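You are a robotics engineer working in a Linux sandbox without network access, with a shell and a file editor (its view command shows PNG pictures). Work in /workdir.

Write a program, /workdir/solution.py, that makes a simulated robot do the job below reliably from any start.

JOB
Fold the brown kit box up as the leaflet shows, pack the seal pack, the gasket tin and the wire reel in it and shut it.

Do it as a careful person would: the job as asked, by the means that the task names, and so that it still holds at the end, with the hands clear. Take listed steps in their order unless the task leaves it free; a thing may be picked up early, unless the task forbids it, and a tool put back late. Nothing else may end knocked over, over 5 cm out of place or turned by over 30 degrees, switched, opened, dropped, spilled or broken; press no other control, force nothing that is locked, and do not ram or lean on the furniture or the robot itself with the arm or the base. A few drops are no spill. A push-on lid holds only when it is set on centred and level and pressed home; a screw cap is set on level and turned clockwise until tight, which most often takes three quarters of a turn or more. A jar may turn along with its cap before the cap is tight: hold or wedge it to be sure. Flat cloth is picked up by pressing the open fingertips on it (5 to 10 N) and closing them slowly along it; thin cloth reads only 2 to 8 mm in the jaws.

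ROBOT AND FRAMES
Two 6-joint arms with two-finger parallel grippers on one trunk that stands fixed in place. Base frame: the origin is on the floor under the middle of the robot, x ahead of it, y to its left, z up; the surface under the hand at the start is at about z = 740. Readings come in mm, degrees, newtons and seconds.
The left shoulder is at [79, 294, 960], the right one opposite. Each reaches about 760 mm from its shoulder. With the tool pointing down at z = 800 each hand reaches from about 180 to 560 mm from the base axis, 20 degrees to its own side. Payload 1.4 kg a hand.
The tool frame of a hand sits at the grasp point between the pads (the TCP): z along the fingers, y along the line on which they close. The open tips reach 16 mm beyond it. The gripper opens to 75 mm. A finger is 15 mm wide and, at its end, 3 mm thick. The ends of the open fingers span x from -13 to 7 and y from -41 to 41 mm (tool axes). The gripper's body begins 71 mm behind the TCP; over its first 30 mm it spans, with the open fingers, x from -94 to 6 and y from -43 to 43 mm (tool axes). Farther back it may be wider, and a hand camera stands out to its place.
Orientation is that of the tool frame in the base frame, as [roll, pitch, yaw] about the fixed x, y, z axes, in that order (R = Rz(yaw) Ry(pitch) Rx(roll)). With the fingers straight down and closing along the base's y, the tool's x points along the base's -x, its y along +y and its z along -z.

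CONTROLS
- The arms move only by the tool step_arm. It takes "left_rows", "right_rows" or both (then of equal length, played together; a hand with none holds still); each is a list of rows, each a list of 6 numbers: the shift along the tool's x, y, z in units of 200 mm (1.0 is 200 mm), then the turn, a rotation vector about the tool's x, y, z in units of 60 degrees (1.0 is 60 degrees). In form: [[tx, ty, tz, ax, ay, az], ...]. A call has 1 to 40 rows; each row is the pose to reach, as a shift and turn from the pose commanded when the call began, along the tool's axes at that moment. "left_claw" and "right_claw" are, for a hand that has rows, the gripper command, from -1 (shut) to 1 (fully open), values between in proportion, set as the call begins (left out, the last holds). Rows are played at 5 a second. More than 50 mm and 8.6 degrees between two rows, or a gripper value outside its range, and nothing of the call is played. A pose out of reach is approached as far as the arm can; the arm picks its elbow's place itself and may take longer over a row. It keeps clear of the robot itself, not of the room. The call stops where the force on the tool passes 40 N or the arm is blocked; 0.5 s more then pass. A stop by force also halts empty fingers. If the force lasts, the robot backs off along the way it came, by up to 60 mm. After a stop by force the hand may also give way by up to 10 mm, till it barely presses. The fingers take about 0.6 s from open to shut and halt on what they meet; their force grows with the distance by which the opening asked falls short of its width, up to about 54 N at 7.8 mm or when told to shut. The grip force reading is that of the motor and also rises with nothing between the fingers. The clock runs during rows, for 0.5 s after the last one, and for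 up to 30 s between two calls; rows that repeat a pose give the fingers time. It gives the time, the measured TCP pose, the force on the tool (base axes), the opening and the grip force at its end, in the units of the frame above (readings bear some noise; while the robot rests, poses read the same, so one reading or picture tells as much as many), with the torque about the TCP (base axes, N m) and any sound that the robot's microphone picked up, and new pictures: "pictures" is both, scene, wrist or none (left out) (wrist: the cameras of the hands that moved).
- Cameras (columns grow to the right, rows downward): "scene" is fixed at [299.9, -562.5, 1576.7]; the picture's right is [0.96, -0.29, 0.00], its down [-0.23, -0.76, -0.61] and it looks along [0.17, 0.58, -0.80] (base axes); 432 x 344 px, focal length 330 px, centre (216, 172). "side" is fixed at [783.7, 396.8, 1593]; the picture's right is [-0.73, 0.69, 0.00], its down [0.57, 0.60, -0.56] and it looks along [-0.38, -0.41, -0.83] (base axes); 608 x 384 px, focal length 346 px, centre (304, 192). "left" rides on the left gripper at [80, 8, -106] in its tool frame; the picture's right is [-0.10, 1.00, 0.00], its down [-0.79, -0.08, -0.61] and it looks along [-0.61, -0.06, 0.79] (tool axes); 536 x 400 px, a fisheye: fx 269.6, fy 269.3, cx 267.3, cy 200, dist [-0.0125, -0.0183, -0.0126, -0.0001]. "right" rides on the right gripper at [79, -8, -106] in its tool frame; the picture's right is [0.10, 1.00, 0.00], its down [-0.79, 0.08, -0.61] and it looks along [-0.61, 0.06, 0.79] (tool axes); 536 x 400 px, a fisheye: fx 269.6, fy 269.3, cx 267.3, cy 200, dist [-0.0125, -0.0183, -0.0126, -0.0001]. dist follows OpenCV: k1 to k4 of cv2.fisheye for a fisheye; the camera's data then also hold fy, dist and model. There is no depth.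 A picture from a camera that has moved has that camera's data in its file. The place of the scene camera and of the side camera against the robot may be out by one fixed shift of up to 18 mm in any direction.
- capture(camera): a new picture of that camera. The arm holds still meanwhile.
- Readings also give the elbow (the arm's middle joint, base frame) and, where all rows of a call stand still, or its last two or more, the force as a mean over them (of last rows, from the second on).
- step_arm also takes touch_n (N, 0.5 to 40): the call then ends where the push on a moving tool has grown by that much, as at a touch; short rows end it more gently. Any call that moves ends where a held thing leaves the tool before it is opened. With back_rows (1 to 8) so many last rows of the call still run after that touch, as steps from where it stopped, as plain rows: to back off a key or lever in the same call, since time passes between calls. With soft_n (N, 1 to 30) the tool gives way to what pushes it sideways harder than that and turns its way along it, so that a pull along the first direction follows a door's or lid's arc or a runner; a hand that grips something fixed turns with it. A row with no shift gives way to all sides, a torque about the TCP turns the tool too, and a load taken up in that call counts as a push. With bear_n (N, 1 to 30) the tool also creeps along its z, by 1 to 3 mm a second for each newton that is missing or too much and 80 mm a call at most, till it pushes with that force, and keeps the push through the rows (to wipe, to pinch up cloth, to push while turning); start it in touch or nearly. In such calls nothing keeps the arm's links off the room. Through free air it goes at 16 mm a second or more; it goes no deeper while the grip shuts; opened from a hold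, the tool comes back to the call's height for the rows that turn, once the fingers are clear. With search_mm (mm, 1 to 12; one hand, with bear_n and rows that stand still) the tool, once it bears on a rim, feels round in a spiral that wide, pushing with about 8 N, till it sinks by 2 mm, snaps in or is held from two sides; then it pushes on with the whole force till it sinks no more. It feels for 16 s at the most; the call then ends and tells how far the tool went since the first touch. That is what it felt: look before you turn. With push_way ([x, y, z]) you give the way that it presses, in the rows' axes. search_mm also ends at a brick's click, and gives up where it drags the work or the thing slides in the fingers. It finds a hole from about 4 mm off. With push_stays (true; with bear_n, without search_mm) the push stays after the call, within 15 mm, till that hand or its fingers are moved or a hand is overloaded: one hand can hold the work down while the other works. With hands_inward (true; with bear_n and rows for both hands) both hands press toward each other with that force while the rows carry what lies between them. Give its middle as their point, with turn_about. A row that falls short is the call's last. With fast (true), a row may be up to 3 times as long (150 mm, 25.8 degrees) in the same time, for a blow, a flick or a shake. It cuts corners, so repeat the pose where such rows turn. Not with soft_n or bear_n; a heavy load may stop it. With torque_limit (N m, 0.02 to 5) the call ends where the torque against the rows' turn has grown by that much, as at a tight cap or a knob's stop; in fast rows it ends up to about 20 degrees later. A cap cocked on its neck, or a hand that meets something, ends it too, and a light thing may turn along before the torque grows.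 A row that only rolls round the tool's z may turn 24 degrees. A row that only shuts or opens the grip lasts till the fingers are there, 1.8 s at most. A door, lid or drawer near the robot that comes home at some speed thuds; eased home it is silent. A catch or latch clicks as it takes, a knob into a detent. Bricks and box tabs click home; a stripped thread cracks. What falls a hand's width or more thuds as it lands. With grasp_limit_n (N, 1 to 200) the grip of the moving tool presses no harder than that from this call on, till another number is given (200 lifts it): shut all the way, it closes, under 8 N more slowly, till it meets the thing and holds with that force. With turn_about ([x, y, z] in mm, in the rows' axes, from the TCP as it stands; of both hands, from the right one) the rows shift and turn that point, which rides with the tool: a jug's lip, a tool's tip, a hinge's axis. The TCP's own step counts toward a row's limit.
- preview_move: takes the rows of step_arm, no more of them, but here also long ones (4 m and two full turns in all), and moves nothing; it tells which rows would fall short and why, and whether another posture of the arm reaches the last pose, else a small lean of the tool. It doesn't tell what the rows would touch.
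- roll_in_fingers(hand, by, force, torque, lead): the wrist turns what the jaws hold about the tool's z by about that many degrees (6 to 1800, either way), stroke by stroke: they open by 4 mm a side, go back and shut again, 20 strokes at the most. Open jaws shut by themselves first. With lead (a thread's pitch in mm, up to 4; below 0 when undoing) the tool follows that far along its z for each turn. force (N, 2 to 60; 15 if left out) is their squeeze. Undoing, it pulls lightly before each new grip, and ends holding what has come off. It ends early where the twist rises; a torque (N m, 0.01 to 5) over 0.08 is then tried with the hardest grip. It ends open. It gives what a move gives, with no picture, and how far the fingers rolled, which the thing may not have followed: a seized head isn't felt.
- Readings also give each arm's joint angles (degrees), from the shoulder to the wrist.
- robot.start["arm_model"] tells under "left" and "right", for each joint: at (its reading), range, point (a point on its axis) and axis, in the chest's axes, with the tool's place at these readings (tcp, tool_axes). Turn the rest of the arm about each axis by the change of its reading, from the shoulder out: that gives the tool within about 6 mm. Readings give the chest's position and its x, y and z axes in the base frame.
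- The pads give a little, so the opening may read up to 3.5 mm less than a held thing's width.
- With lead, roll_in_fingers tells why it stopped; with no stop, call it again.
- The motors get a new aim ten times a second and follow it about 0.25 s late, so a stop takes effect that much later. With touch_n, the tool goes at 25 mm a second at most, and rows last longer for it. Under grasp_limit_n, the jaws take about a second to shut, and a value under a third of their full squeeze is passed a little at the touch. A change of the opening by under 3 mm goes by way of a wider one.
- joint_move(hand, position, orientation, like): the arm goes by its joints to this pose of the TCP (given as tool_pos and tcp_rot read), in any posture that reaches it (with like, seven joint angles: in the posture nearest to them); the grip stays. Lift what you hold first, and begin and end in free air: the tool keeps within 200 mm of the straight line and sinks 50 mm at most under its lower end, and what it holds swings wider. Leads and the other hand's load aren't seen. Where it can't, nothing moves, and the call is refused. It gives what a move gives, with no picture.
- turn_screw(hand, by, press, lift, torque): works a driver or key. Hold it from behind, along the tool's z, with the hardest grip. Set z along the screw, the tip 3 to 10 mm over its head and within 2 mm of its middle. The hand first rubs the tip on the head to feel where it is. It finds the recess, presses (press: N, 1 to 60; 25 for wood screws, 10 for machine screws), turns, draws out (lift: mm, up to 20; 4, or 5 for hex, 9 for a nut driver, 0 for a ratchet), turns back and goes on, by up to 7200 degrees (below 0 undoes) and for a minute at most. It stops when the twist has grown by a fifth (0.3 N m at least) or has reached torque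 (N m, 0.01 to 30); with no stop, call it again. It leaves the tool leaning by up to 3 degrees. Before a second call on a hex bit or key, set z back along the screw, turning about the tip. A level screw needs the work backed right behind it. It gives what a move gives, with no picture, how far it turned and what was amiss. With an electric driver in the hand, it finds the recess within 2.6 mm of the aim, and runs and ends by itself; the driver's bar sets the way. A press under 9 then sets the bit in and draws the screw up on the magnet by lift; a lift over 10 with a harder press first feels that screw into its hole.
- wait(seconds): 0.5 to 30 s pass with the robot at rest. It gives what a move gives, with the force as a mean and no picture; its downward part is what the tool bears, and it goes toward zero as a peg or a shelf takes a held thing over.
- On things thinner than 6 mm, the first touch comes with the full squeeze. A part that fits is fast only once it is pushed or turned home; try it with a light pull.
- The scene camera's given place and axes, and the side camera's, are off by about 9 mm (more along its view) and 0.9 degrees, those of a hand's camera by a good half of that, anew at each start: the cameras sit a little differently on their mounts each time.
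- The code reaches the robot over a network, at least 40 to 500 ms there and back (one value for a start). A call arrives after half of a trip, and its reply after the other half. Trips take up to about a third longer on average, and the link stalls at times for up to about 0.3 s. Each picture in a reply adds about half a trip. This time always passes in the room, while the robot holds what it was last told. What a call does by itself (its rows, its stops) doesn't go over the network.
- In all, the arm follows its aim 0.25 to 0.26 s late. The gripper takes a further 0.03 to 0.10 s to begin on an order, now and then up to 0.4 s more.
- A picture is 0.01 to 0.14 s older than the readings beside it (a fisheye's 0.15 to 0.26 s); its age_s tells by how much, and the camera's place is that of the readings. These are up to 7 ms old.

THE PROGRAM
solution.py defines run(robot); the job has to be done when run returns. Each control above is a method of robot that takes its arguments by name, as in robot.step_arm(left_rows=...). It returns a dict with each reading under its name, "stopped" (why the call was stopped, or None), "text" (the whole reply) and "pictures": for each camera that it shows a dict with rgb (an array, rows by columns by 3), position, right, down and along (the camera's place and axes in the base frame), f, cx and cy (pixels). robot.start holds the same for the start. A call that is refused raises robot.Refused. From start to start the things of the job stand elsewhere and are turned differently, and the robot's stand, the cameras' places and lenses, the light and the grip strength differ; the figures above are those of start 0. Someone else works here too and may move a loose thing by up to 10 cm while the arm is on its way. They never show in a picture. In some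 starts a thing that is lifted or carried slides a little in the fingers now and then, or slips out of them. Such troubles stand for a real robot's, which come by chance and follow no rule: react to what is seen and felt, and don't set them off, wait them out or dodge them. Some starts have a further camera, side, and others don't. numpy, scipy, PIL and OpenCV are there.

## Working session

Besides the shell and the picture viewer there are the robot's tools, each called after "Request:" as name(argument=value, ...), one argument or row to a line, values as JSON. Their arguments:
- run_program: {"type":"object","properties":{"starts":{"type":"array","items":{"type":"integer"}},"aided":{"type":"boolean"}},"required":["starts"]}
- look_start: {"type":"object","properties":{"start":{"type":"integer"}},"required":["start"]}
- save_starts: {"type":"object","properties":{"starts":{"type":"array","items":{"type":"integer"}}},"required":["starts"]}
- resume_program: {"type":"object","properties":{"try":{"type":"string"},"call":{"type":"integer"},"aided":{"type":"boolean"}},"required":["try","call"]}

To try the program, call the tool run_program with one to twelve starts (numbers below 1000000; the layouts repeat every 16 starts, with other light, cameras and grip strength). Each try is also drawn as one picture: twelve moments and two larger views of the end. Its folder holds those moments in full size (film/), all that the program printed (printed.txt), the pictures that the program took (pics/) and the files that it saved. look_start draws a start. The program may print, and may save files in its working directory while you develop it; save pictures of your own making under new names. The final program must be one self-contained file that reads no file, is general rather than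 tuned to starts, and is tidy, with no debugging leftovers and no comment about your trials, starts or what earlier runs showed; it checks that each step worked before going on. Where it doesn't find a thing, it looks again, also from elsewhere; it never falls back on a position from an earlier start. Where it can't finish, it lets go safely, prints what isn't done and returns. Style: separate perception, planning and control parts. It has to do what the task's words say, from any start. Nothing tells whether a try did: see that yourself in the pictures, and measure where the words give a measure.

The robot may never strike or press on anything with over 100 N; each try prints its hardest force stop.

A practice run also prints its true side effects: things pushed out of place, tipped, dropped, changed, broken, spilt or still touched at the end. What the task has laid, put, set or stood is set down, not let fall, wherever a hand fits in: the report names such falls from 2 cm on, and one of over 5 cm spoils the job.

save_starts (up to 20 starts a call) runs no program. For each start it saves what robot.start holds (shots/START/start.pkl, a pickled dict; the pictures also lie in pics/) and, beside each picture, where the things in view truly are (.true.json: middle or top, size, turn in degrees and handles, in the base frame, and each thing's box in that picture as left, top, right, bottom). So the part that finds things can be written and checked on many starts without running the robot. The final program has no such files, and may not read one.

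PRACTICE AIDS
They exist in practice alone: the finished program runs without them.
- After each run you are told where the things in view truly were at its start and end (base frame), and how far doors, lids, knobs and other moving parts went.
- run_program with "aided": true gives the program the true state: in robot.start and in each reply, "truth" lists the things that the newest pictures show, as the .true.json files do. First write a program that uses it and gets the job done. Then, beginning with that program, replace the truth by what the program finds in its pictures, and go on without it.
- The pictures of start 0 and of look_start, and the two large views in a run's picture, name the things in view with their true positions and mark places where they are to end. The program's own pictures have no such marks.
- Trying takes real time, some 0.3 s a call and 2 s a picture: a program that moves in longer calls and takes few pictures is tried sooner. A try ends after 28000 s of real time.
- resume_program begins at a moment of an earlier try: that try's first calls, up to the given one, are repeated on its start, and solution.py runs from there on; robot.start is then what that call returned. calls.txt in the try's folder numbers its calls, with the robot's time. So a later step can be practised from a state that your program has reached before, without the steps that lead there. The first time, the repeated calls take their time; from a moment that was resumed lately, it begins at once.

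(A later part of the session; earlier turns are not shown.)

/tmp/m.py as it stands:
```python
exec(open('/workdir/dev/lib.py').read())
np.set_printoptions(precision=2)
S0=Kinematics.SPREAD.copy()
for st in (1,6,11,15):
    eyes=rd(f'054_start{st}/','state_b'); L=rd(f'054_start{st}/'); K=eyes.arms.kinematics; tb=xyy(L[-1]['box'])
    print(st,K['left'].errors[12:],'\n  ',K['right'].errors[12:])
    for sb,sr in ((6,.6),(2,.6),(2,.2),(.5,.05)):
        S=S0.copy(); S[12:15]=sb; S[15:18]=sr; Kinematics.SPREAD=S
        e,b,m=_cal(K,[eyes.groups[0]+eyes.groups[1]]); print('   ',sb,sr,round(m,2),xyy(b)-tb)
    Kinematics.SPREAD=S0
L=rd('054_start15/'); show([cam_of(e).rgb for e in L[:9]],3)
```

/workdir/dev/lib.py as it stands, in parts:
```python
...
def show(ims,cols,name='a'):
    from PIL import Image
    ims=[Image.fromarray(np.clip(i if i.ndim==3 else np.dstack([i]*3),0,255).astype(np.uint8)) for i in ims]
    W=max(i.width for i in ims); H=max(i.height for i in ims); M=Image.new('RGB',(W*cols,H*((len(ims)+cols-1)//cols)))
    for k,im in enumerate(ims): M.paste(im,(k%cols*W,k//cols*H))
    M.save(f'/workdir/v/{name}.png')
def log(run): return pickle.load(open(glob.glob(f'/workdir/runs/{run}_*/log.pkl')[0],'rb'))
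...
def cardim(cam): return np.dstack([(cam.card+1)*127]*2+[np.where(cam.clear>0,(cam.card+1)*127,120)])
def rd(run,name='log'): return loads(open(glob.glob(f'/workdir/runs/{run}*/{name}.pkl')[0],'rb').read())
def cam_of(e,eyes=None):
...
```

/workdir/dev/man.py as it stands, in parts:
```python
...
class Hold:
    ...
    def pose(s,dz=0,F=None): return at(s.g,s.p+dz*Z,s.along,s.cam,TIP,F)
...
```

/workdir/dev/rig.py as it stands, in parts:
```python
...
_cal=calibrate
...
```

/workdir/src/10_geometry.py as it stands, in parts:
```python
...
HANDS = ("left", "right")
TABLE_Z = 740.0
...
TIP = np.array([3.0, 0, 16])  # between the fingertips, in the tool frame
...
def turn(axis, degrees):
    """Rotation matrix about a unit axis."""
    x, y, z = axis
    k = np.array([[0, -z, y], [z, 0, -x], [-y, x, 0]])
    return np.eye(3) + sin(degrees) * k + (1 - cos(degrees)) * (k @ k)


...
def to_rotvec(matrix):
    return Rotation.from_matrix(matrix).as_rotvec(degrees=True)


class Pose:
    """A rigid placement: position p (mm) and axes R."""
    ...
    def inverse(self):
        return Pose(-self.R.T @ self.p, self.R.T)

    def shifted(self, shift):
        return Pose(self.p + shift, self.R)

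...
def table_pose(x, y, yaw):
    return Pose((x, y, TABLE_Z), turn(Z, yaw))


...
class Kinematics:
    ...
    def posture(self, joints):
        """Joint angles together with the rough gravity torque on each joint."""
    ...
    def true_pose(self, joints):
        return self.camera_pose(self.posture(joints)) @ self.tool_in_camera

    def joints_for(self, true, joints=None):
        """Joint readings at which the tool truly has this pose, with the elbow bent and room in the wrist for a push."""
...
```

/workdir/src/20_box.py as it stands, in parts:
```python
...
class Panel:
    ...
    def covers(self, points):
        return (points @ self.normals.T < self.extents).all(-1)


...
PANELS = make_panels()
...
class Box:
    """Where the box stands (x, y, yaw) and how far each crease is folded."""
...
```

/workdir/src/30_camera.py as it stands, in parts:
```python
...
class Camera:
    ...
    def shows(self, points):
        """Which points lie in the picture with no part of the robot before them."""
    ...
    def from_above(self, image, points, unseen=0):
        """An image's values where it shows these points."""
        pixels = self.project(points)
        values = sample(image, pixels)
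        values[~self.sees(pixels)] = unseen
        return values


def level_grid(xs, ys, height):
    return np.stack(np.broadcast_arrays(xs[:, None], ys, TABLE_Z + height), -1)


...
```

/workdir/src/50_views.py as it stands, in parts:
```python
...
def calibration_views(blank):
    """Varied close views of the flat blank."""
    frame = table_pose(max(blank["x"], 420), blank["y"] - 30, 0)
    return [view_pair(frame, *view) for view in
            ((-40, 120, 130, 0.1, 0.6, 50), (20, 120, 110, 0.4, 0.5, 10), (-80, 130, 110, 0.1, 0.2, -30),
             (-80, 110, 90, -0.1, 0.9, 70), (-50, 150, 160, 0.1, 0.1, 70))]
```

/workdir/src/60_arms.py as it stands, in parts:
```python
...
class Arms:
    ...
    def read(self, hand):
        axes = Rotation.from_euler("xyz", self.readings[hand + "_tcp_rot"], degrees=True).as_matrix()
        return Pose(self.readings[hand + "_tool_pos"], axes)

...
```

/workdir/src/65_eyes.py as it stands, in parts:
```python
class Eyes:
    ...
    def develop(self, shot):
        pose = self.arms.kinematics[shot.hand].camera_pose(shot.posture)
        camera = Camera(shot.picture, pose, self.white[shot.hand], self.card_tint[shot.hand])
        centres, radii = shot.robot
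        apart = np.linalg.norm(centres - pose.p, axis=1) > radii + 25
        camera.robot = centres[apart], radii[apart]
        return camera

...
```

View /workdir/v/a.png

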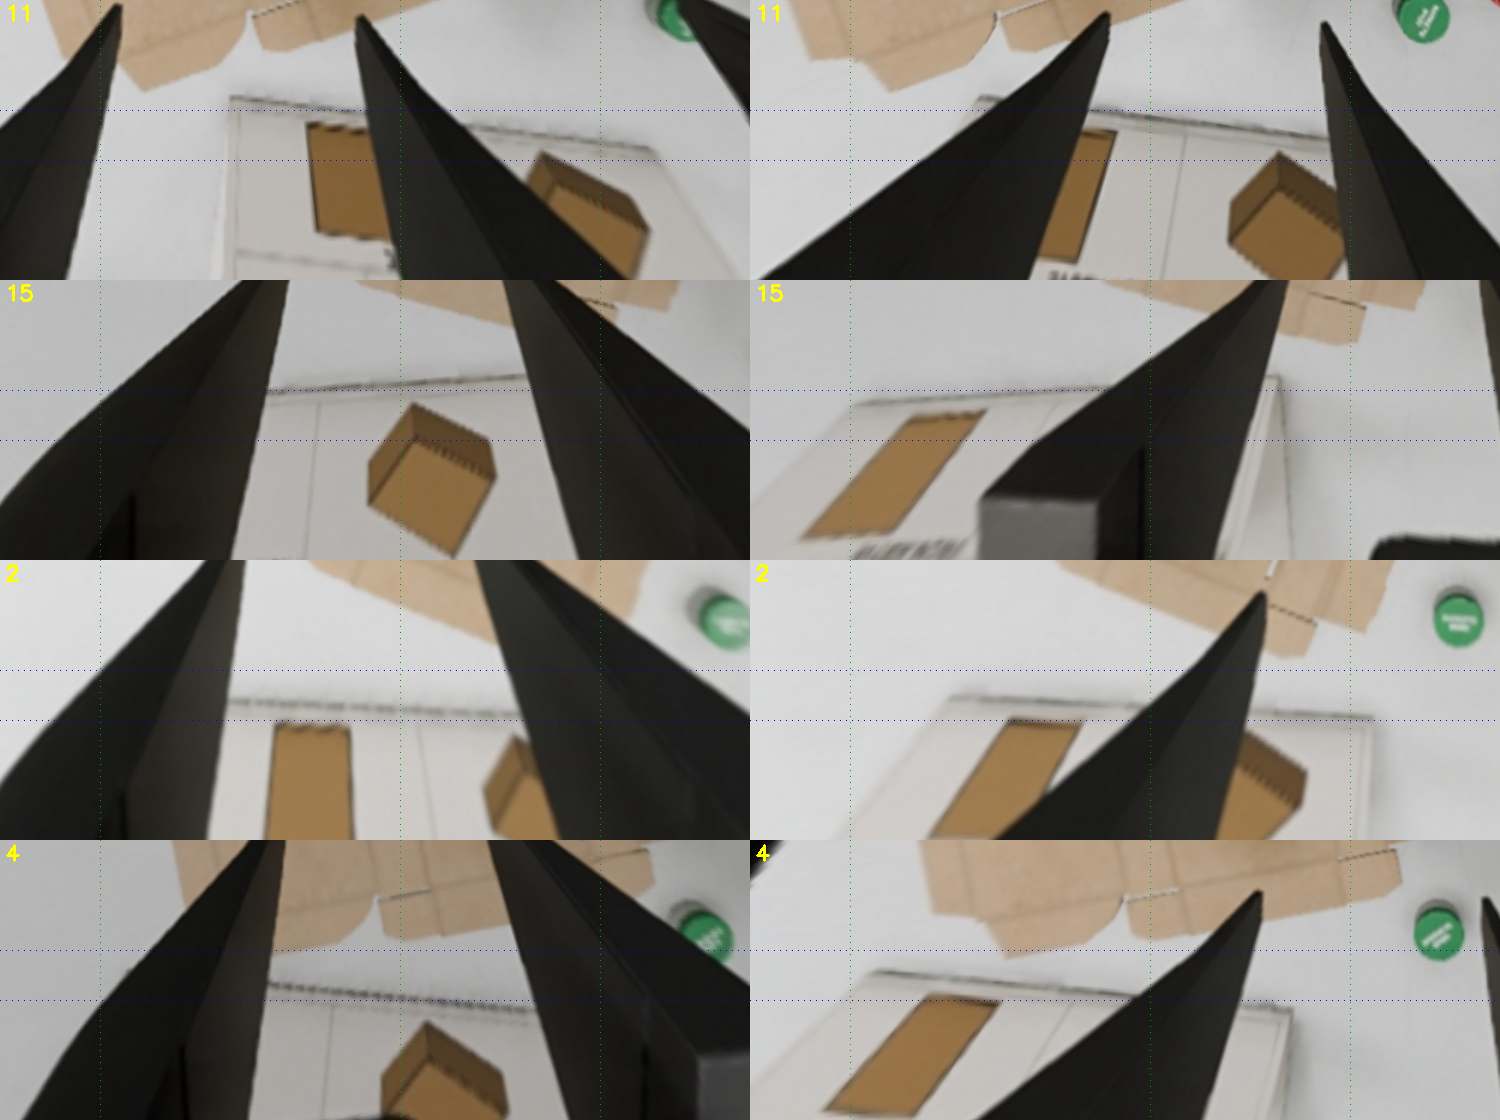

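```bash
cd /workdir; sed -i "s#glob.glob(f'/workdir/runs/{run}\*/{name}.pkl')\[0\]#f'/workdir/runs/{run}/{name}.pkl'#" dev/lib.py; python3 /tmp/m.py
```

```text
1 [-0.82  1.12  2.97  0.06 -0.65 -0.07  5.6  -1.82  1.89 -0.03  0.1   0.03] 
   [ 0.82 -1.12 -0.15  0.38 -1.19  0.07 -9.99 -1.7   5.77 -0.23 -0.32 -0.31]
    6 0.6 0.98 [-12.29  -7.53  -1.  ]
    2 0.6 0.98 [-12.14  -8.24  -1.1 ]
    2 0.2 1.05 [-11.53  -8.08  -1.07]
    0.5 0.05 1.17 [-10.64  -7.86  -1.04]
6 [ 1.12  0.47  4.71 -0.29 -0.98 -0.02 -4.38 -1.16 -0.66 -0.81  0.06  0.1 ] 
   [-1.12 -0.47 -0.45  0.03 -0.54  0.02  4.13  0.31 -6.22  0.04 -0.73 -0.44]
    6 0.6 0.82 [-6.76 10.56  1.71]
    2 0.6 0.84 [-6.53 11.75  1.91]
    2 0.2 0.87 [-6.29 11.66  1.89]
    0.5 0.05 0.93 [-5.87 11.86  1.91]
11 [-1.7  -0.66  7.87 -0.2  -1.5   0.03 -0.33  3.35  9.68 -0.32  0.2   0.15] 
   [ 1.7   0.66  0.15  0.32 -1.03 -0.03  3.19  1.37 -3.45  0.03  0.07  0.14]
    6 0.6 0.79 [-1.88 -3.49 -1.19]
    2 0.6 0.86 [-2.17 -4.83 -1.43]
    2 0.2 0.92 [-1.35 -4.36 -1.38]
    0.5 0.05 1.1 [-0.06 -4.24 -1.37]
15 [ 0.72 -1.75 -2.42  0.34 -0.73  0.08 -1.62 -2.58 -6.66 -0.11  0.09  0.18] 
   [-0.72  1.75  0.17  0.15 -0.67 -0.08 -6.6   7.15  0.87 -0.28  0.02 -0.14]
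    6 0.6 0.86 [-4.    2.56  0.94]
    2 0.6 0.86 [-5.01  3.18  1.06]
    2 0.2 0.9 [-3.63  2.96  1.  ]
    0.5 0.05 1.04 [-2.03  2.54  0.92]
```

View /workdir/v/a.png

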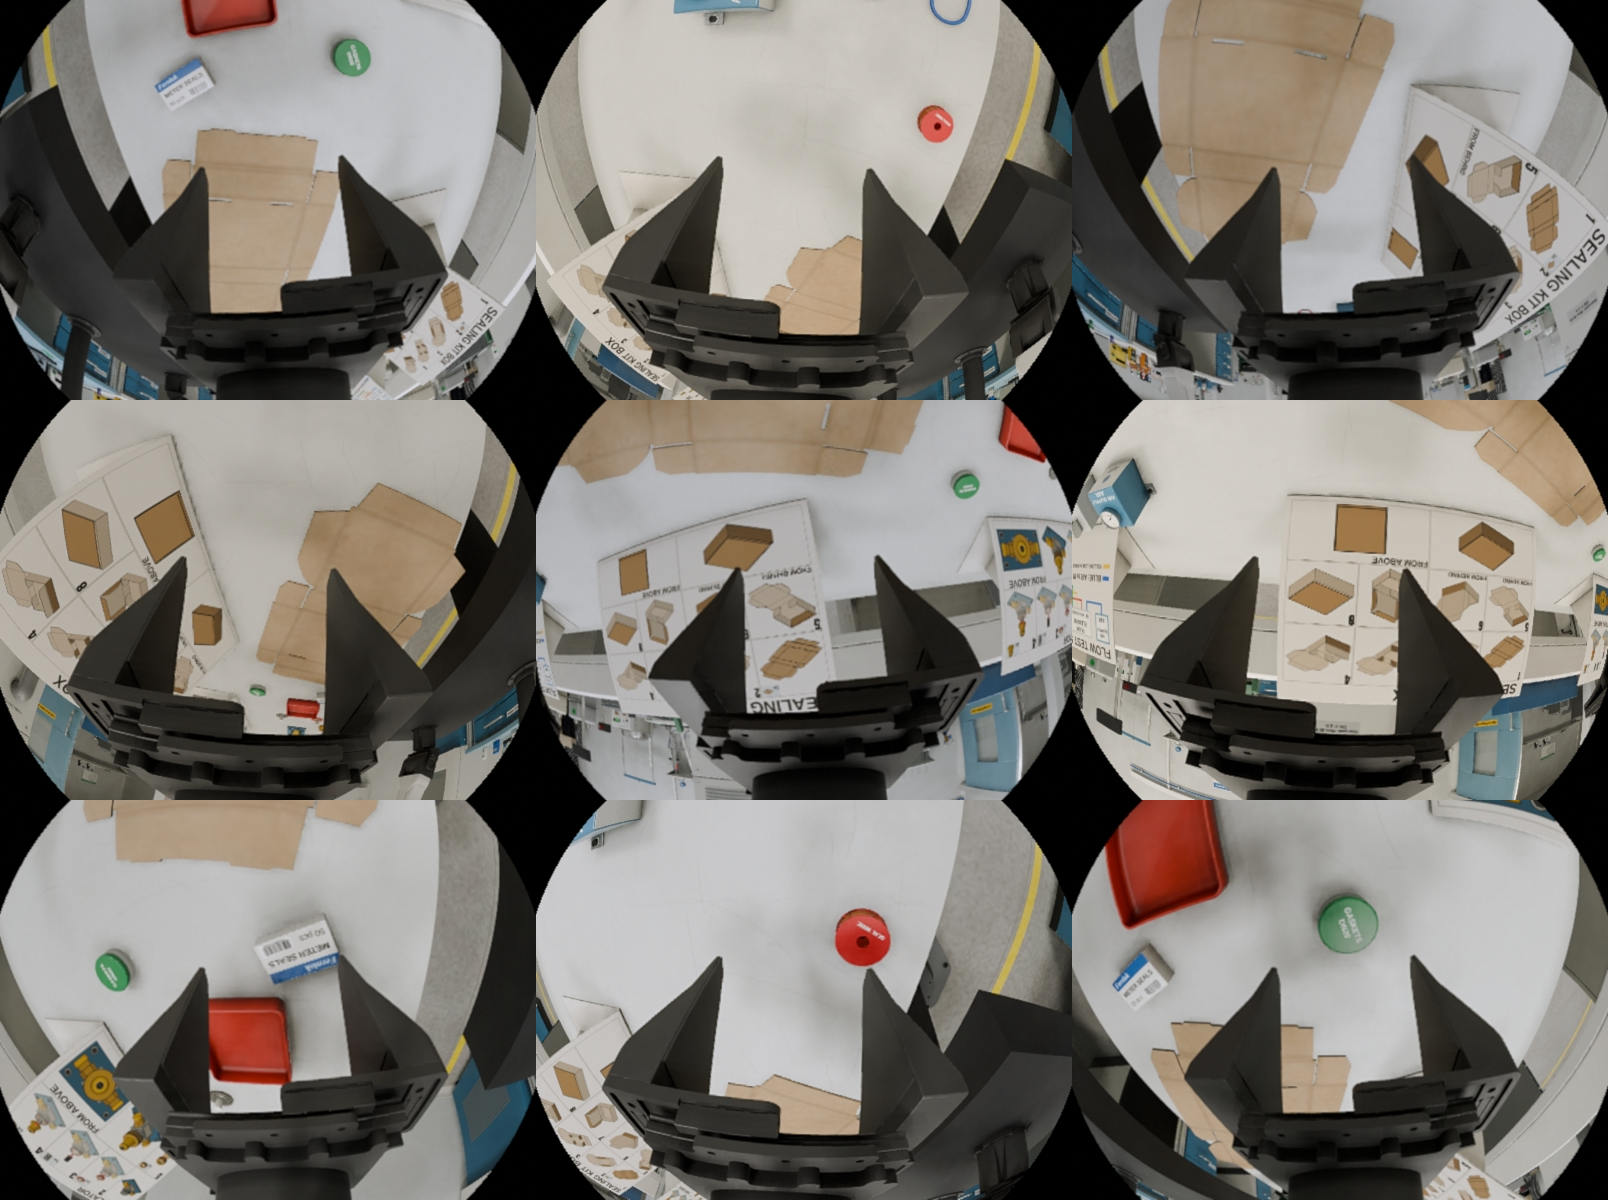

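```bash
cd /workdir; cat >> dev/lib.py <<'E'
def true_to_mine(run):
    eyes=rd(run,'state_b'); L=rd(run); e,b,m=_cal(eyes.arms.kinematics,eyes.groups); return eyes,L,b.pose@Box(L[-1]['box']).pose.inverse()
E
cat > /tmp/m.py <<'E'
exec(open('/workdir/dev/lib.py').read())
ims=[]; g=np.arange(-50,50,.5)
for st in (1,6,11,15):
    eyes,L,M=true_to_mine(f'054_start{st}'); T=L[-1]['truth']
    for n,ks in (('seal pack',(0,2,6)),('gasket tin',(0,8)),('wire reel',(1,7)),('diaphragm',(0,))):
        for k in ks:
            if n not in T: ims.append(np.zeros((200,200,3))); continue
            P=M@table_pose(*T[n]['centre'][:2],T[n]['yaw']); c=eyes.develop(L[k]['shot']); pts=P(level_grid(g,g,20-740))
            ims.append(c.from_above(c.rgb,pts))
    print({n:T[n]['size'] for n in ('seal pack','gasket tin','wire reel')}) if st==1 else 0
show(ims,8)
E
python3 /tmp/m.py
```

```text
{'seal pack': [62.0, 40.0, 20.0], 'gasket tin': [48.0, 48.0, 19.0], 'wire reel': [44.0, 44.0, 19.0]}
```

View /workdir/v/a.png

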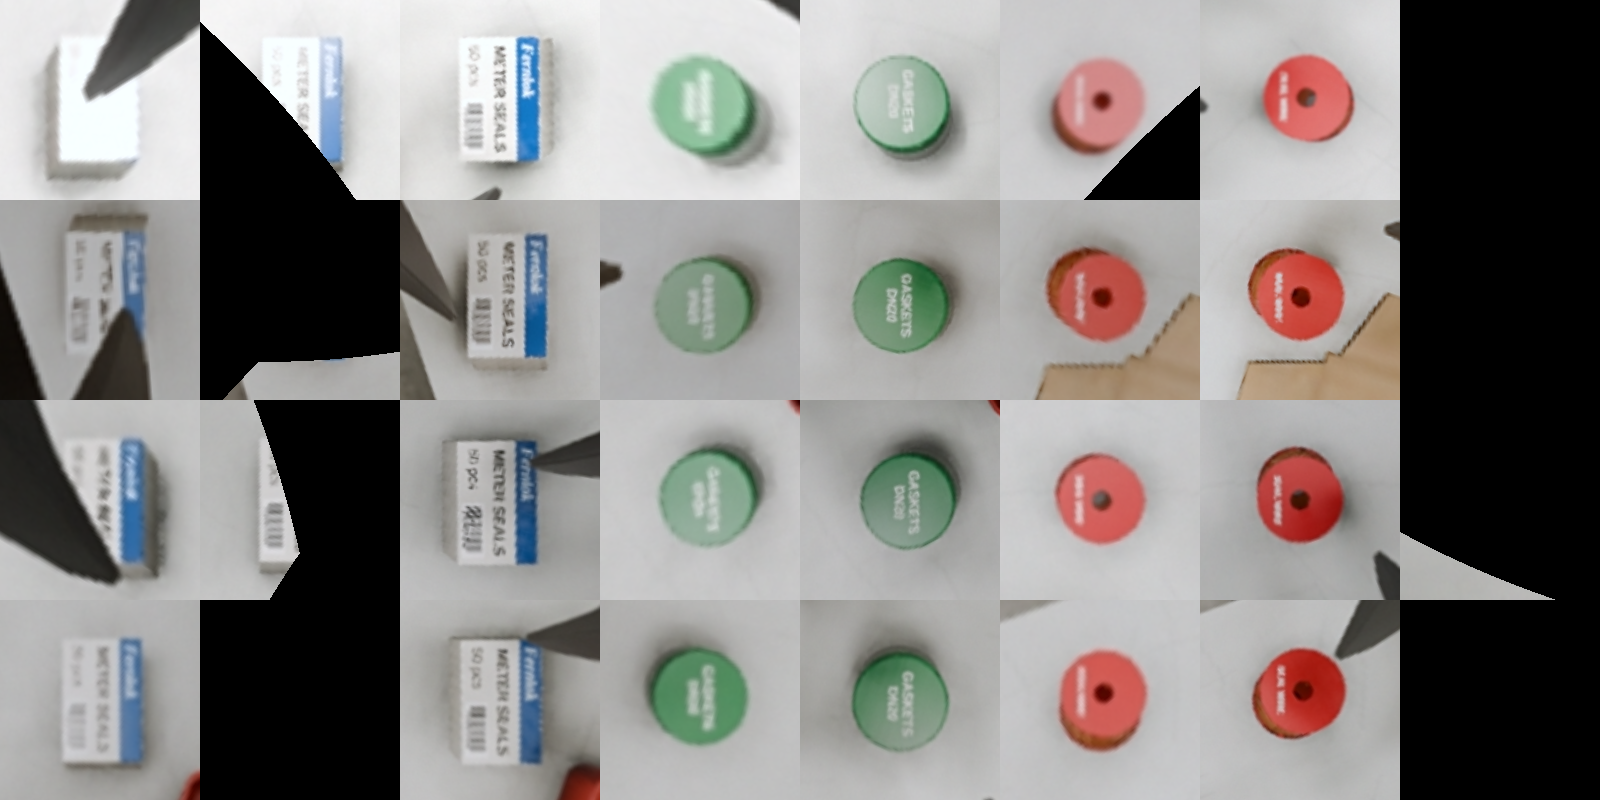

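```bash
cd /workdir; cat > src/38_items.py <<'E'


def ramp(values, low, high):
    return np.clip((values - low) / (high - low), 0, 1).astype(np.float32)


def greenness(warm, red):
    return ramp(np.minimum(-red, warm - red + 0.05), 0.04, 0.12)


def redness(warm, red):
    return ramp(red, 0.15, 0.3) * ramp(1.45 * red - warm, -0.05, 0.05)


def blueness(warm, red):
    return ramp(-warm, 0.08, 0.25)


Item = namedtuple("Item", "name length width height hue")
ITEMS = (Item("seal pack", 62, 40, 20, blueness), Item("gasket tin", 48, 48, 19, greenness),
         Item("wire reel", 44, 44, 19, redness))


def is_round(item):
    return item.length == item.width


def item_patterns(item, yaw, cell):
    """Masks of an item's coloured part, of what surrounds that, and of where it bears black print."""
    steps = cell * np.arange(-46 // cell, 46 // cell + 1)
    x, y, _ = np.moveaxis(level_grid(steps, steps, 0) @ turn(Z, yaw), -1, 0)
    if is_round(item):
        outside, ink = np.hypot(x, y) - item.width / 2, 0 * x
    else:
        outside = np.maximum(np.abs(x) - item.length / 2, np.abs(y - 14.5) - 5.5)
        ink = ((np.abs(x) < 26) & (np.abs(y) < 4)) / ((52 * 8) / cell ** 2)
    part = ramp(-outside, -cell / 2, cell / 2)
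    around = (1 - part) * (outside < 9)
    return part / part.sum(), (around / around.sum()).astype(np.float32), ink.astype(np.float32)


def match_item(camera, item, xs, ys, yaws, floor):
    """The best score and place (x, y, yaw) of an item's top in one picture."""
    cell = xs[1] - xs[0]
    grid = level_grid(xs, ys, floor + item.height)
    clear = camera.from_above(camera.clear, grid)
    hue = camera.from_above(item.hue(*np.moveaxis(camera.tints, -1, 0)), grid) * clear
    logs = np.log(camera.from_above(camera.brightness, grid) + 6)
    ink = ramp(cv2.morphologyEx(logs, cv2.MORPH_BLACKHAT, np.ones((11 // cell | 1,) * 2, np.uint8)), 0, 0.2) * clear * (1 - hue)
    best = (-np.inf,)
    for yaw in [0] if is_round(item) else yaws:
        fills = [cv2.matchTemplate(image, pattern, cv2.TM_CCORR)
                 for image, pattern in zip((hue, np.maximum(hue, 0.3 * (1 - clear)), ink), item_patterns(item, yaw, cell))]
        scores = fills[0] * (0.7 if not is_round(item) else 1) * (1 + 0.6 * fills[2]) - 2 * fills[1]
        row, column = np.unravel_index(scores.argmax(), scores.shape)
        best = max(best, (scores.max(), xs[row + 46 // cell], ys[column + 46 // cell], yaw))
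    return best


def find_item(cameras, item, near=(440, -70), reach=(300, 620), floor=0):
    """The pose of the foot of an item, and how well it matches (0 to 1)."""
    xs, ys = (round(middle) + np.arange(-span - 46, span + 47, 2) for middle, span in zip(near, reach))
    found = [match_item(camera, item, xs, ys, range(0, 360, 10), floor) for camera in cameras]
    camera, (_, x, y, yaw) = max(zip(cameras, found), key=lambda pair: pair[1])
    score, x, y, yaw = match_item(camera, item, x + np.arange(-52, 53), y + np.arange(-52, 53), range(yaw - 10, yaw + 11, 2), floor)
    return table_pose(x, y, yaw).shifted(floor * Z), score


class Table:
    """A top view of the table round the flat blank: its near edge, the foot of the leaflet, and where it is bare."""

    XS, YS = np.arange(130, 800, 2), np.arange(-660, 520, 2)

    def __init__(self, cameras, blank):
        grid = level_grid(self.XS, self.YS, 0)
        flat = blank.pose.inverse()(grid)
        covered = np.any([panel.covers(flat) for panel in PANELS.values()], 0).astype(np.uint8)
        open_table = cv2.dilate(covered, np.ones((15, 15), np.uint8)) == 0
        rises, lines, bare = [], [], []
        for camera in cameras:
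            logs = np.log(camera.from_above(camera.brightness, grid) + 6)
            shown = cv2.resize(camera.shows(grid[::4, ::4]).astype(np.uint8), logs.shape[::-1], interpolation=cv2.INTER_NEAREST)
            steep = camera.pose.p[2] - TABLE_Z > 0.55 * np.linalg.norm(grid - camera.pose.p, axis=-1)
            unseen = np.where(cv2.erode(shown, np.ones((9, 9), np.uint8)) & steep & open_table, 0, np.nan)
            rises.append(np.roll(logs, -3, 0) - np.roll(logs, 3, 0) + unseen)
            lines.append(cv2.morphologyEx(logs, cv2.MORPH_BLACKHAT, np.ones((9, 1), np.uint8)) + unseen)
            contrast = cv2.morphologyEx(logs, cv2.MORPH_GRADIENT, np.ones((3, 3), np.uint8))
            tint = np.abs(camera.from_above(camera.tints, grid)).max(-1)
            bare.append(((contrast < 0.07) & (tint < 0.13) & (camera.from_above(camera.clear, grid) > 0.5)) + unseen)
        edges = self.lines(np.fmax.reduce(rises), range(150, 400, 2), (-550, 400), 0.1)
        feet = self.lines(np.fmax.reduce(lines), range(480, 760, 2), (-160, 100), 0.06)
        self.edge = self.strongest(edges[::-1], (blank["x"] - 130, 0))
        self.foot = self.strongest(feet, (blank["x"] + 200, 0))
        self.bare = np.fmax.reduce(bare) > 0.5

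    def lines(self, evidence, xs, span, least):
        """Lines (strength, x at y = 0, slope) that run across the table where most of their length shows evidence."""
        evidence = np.fmax.reduce([np.roll(evidence, shift, 0) for shift in (-1, 0, 1)])
        columns = np.flatnonzero((self.YS > span[0]) & (self.YS < span[1]))
        lines = []
        for x in xs:
            for slope in np.arange(-0.2, 0.201, 0.01):
                rows = np.round((x + slope * self.YS[columns] - self.XS[0]) / 2).astype(int).clip(0, len(self.XS) - 1)
                values = evidence[rows, columns]
                values = np.sort(values[np.isfinite(values)])
                if len(values) > 60 and values[len(values) // 4] > least:
                    lines.append((values[len(values) // 4], x, slope))
        return lines

    @staticmethod
    def strongest(lines, otherwise):
        """The best among the first few lines."""
        return max(line for line in lines if abs(line[1] - lines[0][1]) < 12)[1:] if lines else otherwise

    def near_limit(self, y):
        return self.edge[0] + self.edge[1] * y

    def far_limit(self, y):
        return self.foot[0] + self.foot[1] * y
E
cat > /tmp/m.py <<'E'
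exec(open('/workdir/dev/lib.py').read())
ims=[]
for st in (1,6,11,15):
    eyes,L,M=true_to_mine(f'054_start{st}'); T=L[-1]['truth']; C=[eyes.develop(e['shot']) for e in L]
    for it in ITEMS:
        P=M@table_pose(*T[it.name]['centre'][:2],T[it.name]['yaw']); out=f'{st} {it.name[:4]} '; t0=time.time()
        for k in range(0,len(C),1):
            if k>8: break
            Q,s=find_item([C[k]],it); d=P.inverse()@Q; e=np.linalg.norm(d.p[:2])
            out+=f'| {s:.2f} '+(f'{e:.0f}' if e<40 else 'X')+(f' {to_rotvec(d.R)[2]:.0f}' if e<40 and not is_round(it) else '')
        print(out,round(time.time()-t0,1))
    t0=time.time(); b=Box(L[-1]['box']); P=M@b.pose; b=Box(dict(x=P.p[0],y=P.p[1],yaw=to_rotvec(P.R)[2])); tb=Table(C[:6],b); print(tb.edge,tb.foot,time.time()-t0); ims.append(tb.bare*255.)
show(ims,2)
E
python3 /tmp/m.py
```

```text
1 seal | 0.05 X| 0.00 X| 0.45 2 1| 0.15 X| 0.78 1 1| 0.22 1 1| 0.82 1 1| 0.00 X| 0.84 1 -1 8.1
1 gask | 0.40 3| 0.00 X| 0.52 2| 0.12 13| 0.33 5| 0.21 13| 0.63 1| 0.01 X| 0.52 3 2.0
1 wire | 0.00 X| 0.70 2| 0.49 3| 0.02 X| 0.00 X| 0.79 1| 0.03 X| 0.81 3| 0.02 X 1.8
(328, np.float64(0.020000000000000184)) (675.9132249831916, 0) 2.2156753540039062
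6 seal | 0.55 15 1| 0.00 X| 0.07 X| 0.00 X| 0.07 X| 0.03 X| 0.84 4 -1| 0.19 X| 0.80 5 -1 7.4
6 gask | 0.72 4| 0.00 X| 0.00 X| 0.21 15| 0.59 3| 0.11 21| 0.51 3| 0.01 X| 0.86 3 1.8
6 wire | 0.00 X| 0.78 2| 0.71 4| 0.15 X| 0.00 X| 0.49 2| 0.04 X| 0.79 1| 0.10 X 1.9
(232, np.float64(-0.02999999999999986)) (622, np.float64(-0.16999999999999998)) 2.02451229095459
11 seal | 0.70 30 179| 0.00 X| 0.15 X| 0.32 X| 0.20 X| 0.03 X| 0.83 2 1| 0.00 X| 0.83 2 -1 7.5
11 gask | 0.63 5| 0.00 X| 0.00 X| 0.18 16| 0.54 1| 0.01 X| 0.48 1| 0.00 X| 0.77 4 1.8
11 wire | 0.00 X| 0.80 0| 0.46 4| 0.00 X| 0.22 X| 0.00 X| 0.07 X| 0.76 0| 0.00 X 2.0
(192, np.float64(0.020000000000000184)) (558, np.float64(0.1600000000000003)) 2.3670575618743896
15 seal | 0.78 1 0| 0.13 X| 0.00 X| 0.09 X| 0.20 X| 0.00 X| 0.83 1 0| 0.00 X| 0.81 1 0 7.1
15 gask | 0.67 2| 0.00 X| 0.00 X| 0.21 23| 0.31 2| 0.00 X| 0.43 1| 0.00 X| 0.69 0 1.3
15 wire | 0.24 X| 0.76 5| 0.00 X| 0.03 X| 0.00 X| 0.00 X| 0.00 X| 0.81 5| 0.16 X 1.3
(188, np.float64(-0.009999999999999842)) (540, np.float64(-0.05999999999999989)) 2.1729376316070557
```

View /workdir/v/a.png

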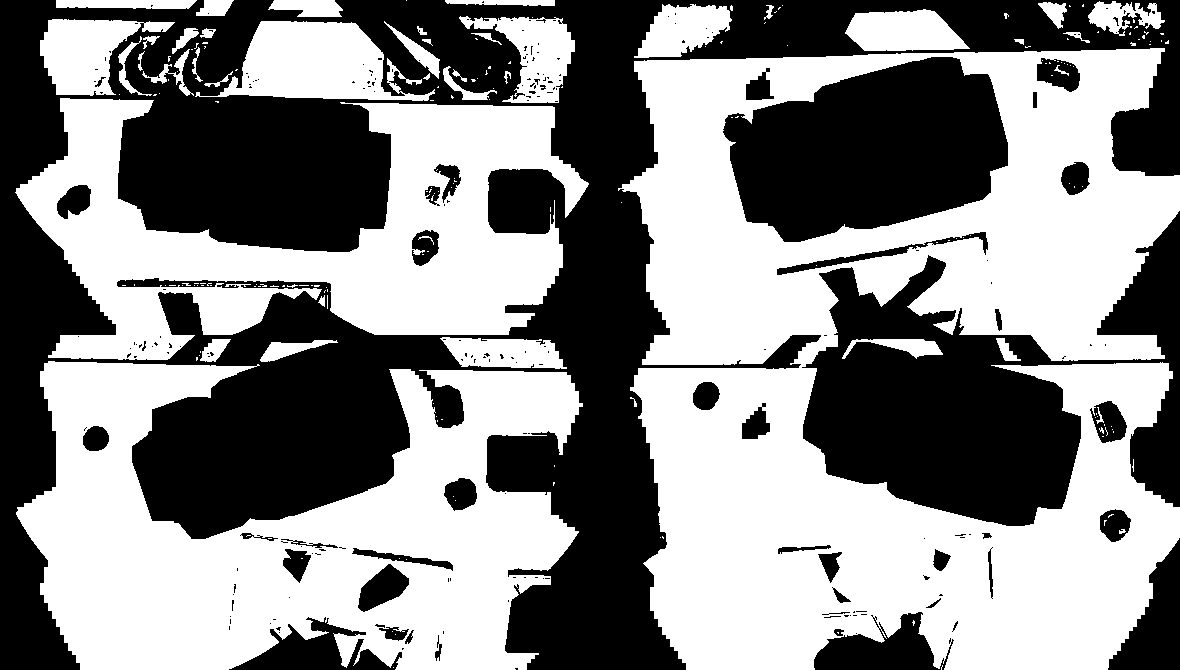

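```bash
cd /workdir; cat > /tmp/m.py <<'E'
exec(open('/workdir/dev/lib.py').read())
np.set_printoptions(precision=1)
for st in (1,6,11,15):
    ea=rd(f'054_start{st}','state_a'); L=rd(f'054_start{st}'); K=ea.arms.kinematics
    e,b,m=_cal(K,ea.groups); V=calibration_views(b)
    for j,h in enumerate(HANDS):
        D=[];Q=[]
        for k,v in enumerate(V):
            q=L[9+2*k+j]['shot'].posture[0]; qc=K[h].joints_for(v[h],q); D.append(K[h].true_pose(q)(TIP)-v[h](TIP)); Q.append(q-qc)
        print(st,h[0],'tip',np.mean(D,0),np.std(D,0),'q',np.mean(Q,0),np.std(Q,0))
E
python3 /tmp/m.py
```

```text
1 l tip [ 0.1  0.3 -0. ] [1.  1.3 2.5] q [-0.1 -0.   0.1 -0.1 -0.1 -0.1] [0.2 0.3 0.1 0.2 0.3 0.3]
1 r tip [ 0.   0.5 -0.5] [0.8 0.9 2.2] q [ 0.1  0.2 -0.1  0.1 -0.  -0.1] [0.2 0.3 0.3 0.3 0.3 0.3]
6 l tip [0.9 0.  0.5] [1.6 1.  1.7] q [-0.1  0.  -0.2  0.1 -0.1 -0.1] [0.2 0.5 0.5 0.3 0.2 0.3]
6 r tip [-0.1 -0.2 -1.1] [0.3 1.5 1.7] q [-0.  -0.1  0.3 -0.4 -0.   0. ] [0.3 0.2 0.3 0.3 0.3 0.4]
11 l tip [-0.6 -0.3  0.3] [1.5 1.4 1.8] q [ 0.1 -0.2  0.2 -0.1 -0.   0. ] [0.2 0.3 0.4 0.2 0.2 0.3]
11 r tip [ 0.   0.1 -0.2] [0.6 1.1 1.1] q [-0.  -0.   0.1 -0.2 -0.1 -0.1] [0.2 0.3 0.3 0.3 0.2 0.3]
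15 l tip [ 0.6  0.5 -0.8] [1.4 1.1 1.6] q [-0.   0.1  0.  -0.2  0.1 -0.1] [0.2 0.4 0.4 0.2 0.2 0.3]
15 r tip [1.4 1.  0.5] [1.7 0.8 1.6] q [ 0.1  0.2 -0.4  0.1  0.1 -0. ] [0.1 0.4 0.5 0.3 0.3 0.4]
```

```bash
cd /workdir; ls runs/038_start12; for r in 029 031 035 037 038 043 049; do echo "== $r"; f=$(ls runs/${r}_start12/*.py 2>/dev/null | head -1); [ -n "$f" ] && sed -n '/^def run/,$p' $f | cut -c1-220; done; cat > /tmp/m.py <<'E'
exec(open('/workdir/dev/lib.py').read())
for r,k in (('038',0),('038',-1),('043',3),('049',0),('050',0)):
    e=log(r)[k]; B=Pose(*e['box'][1:]); T=B.inverse()@Pose(*e['tools']['left'][1:]); print(r,e['call'],B.p,T(TIP),T.R[:,2]*100,T.R[:,0]*100)
E
python3 /tmp/m.py; cut -c1-200 runs/027_start12/printed.txt; cut -c1-160 runs/038_start12/printed.txt | tail -22
```

```text
calls.txt
film
film.png
log.pkl
pics
printed.txt
solution.py
state_a.pkl
state_b.pkl
== 029
def run(robot):
    g=Rig.load(robot,STATE); retruth(g)
    sweep_side(g,1); g.save('a')
    sweep_side(g,-1); g.save('b')
    g.dump()
== 031
def run(robot):
    g=Rig.load(robot,STATE); retruth(g)
    fold_ears(g,1,150); g.save('a')
    fold_ears(g,-1,135); g.save('b')
    g.dump()
== 035
def run(robot):
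    g=Rig.load(robot,STATE); retruth(g)
    tip_box(g); g.save('a')
    H=front_up(g)
    if H: g.follow({'right':H.up(60)},step=15); g.peek('',('side','left','right')); g.save('b')
    g.dump()
== 037
def run(robot):
    g=Rig.load(robot,STATE); retruth(g)
    H=roll_in(g)
    g.follow({'right':H.up(60)},step=15); g.peek('',('side','left','right')); g.save('b')
    g.dump()
== 038
def run(robot):
    g=Rig.load(robot,STATE); retruth(g)
    H=Hold(g,'left',(0,30),(.08,-.45,-1),(-1,0,0),16)
    g.travel({'left':H.pose(25)},{'left':0}); g.follow({'left':H.down()},step=8)
    redo_ears(g); back_up(g); g.save('a'); fold_wings(g); g.save('b')
    g.dump()
== 043
def run(robot):
    g=Rig.load(robot,STATE); retruth(g); g.peek('',('side','right'))
    for s in (1,-1): squeeze_wing(g,s); retruth(g)
    g.save('a'); g.dump()
== 049
def run(robot):
    g=Rig.load(robot,STATE); g.follow({'right':[g.tool('right')@Pose((0,0,-50))]}); g.peek('',('side','right')); retruth(g); g.ang.update(LA(12.4,21.7))
    fold_flap2(g); retruth(g); ease_sides(g); g.save('a')
    g.travel({'right':None})
    H=Hold(g,'left',(0,30),(.08,-.45,-1),(-1,0,0),16)
    g.follow({'left':H.up(70)},step=12); g.peek('',('side','scene')); retruth(g)
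    H=Hold(g,'left',(0,86),(.08,-.55,-1),(-1,0,0),14); H.p[2]=0
    g.follow({'left':[H.pose(70).shifted(10*Y),H.pose(10).shifted(5*Y)]+H.down()},step=15); g.peek(); retruth(g); g.save('b')
    back_wall_up(g); g.save('c')
    if g.ang['lid']>55: tuck(g)
    g.dump()
038 273 [420.9  48.2 740. ] [ 0.4 32.1  2.2] [  7.6 -38.9 -91.8] [-99.7  -2.8  -7.1]
038 326 [420.9  48.2 740. ] [ 1.2 28.9  2.3] [  8.1 -39.5 -91.5] [-99.7  -3.   -7.5]
043 332 [420.9  45.2 740. ] [ 0.2 31.5  2.3] [  9.5 -39.2 -91.5] [-99.5  -6.7  -7.5]
049 372 [418.9  46.2 740. ] [ 0.4 31.2  2.3] [  9.6 -39.1 -91.6] [-99.4  -8.4  -6.8]
050 397 [419.9  47.2 740. ] [ 1.1 90.4  0.3] [  7.3 -46.4 -88.3] [-99.7  -3.5  -6.3]
r tip[   0.3 -323.     0.1] F[-0.4 -7.5  3.3]
r tip[   0.1 -322.2   10.9] F[-1.  -7.   0.3]
r tip[  -1.9 -260.5  148.2] F[-1.1 -3.6  1.9] [25]  BW=6 LID=41 FL=4 box424,27,5
[27] off LID=11 box424,27,5
r tip[ -19.4 -222.9  138.6] F[-1.  -0.4 -0.8] [29]  BW=10 LID=34 FL=2 box424,27,5
2.6 10.8
r tip[ -21.  -129.5  164. ] F[-1.8 -1.7  0.8] [32]  BW=6 LID=84 box424,27,5
r tip[ 137.3 -132.7  187.6] F[-0.   0.7  0.6] [38] roll fS=43 FW=2 BW=11 LID=74 box448,39,5 t44
[40] rest fS=22 BW=10 LID=76 FL=5 box430,38,5 t22
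[44] back BW=7 FL=7 box425,47,4 t3
r tip[-163.  -128.3  165.2] F[1.6 0.2 2.1] [49] roll nS=45 BW=9 LID=75 box399,45,4 t45
[51] rest nS=26 BW=7 LID=77 box416,46,4 t26
[55] back nS=24 box429,49,4 t2
r tip[ -23.2 -276.3   19.5] F[0.2 3.8 0.9] [60] down LID=5 FL=39 box426,45,3
[65] free LID=11 FL=17 box426,45,3
saved a at call 65
[273] top fS=90 fBE=156 WT=83 IW=96 box427,44,2
[277] free fS=92 fBE=92 box427,44,2
[283] top nBE=155 box427,44,2
[287] free nS=91 nBE=90 box427,44,2
2.6
[293] up BW=68 LID=41 FL=-14 box427,44,3
[298] free BW=30 LID=23 box427,44,3
saved a at call 298
2.1 [302] pinch LID=22 nW=27 box428,44,3
[304] 90 LID=18 nW=87 box428,44,3
r tip[ -64.  -181.7  127.6] F[-0.2  1.1 -0.3] [ -54.8 -184.9  127. ] [307] top nW=151 box423,44,-2
[312] free nW=87 box427,43,1
1.9 [316] pinch  box427,43,1
[318] 90 LID=30 fW=89 box429,42,2
r tip[  46.6 -191.9  119.8] F[ 1.1 -1.6  1.2] [  57.4 -188.1  126. ] [321] top LID=36 fW=139 box425,41,-1
[326] free BW=28 fW=81 box427,41,0
saved b at call 326
```

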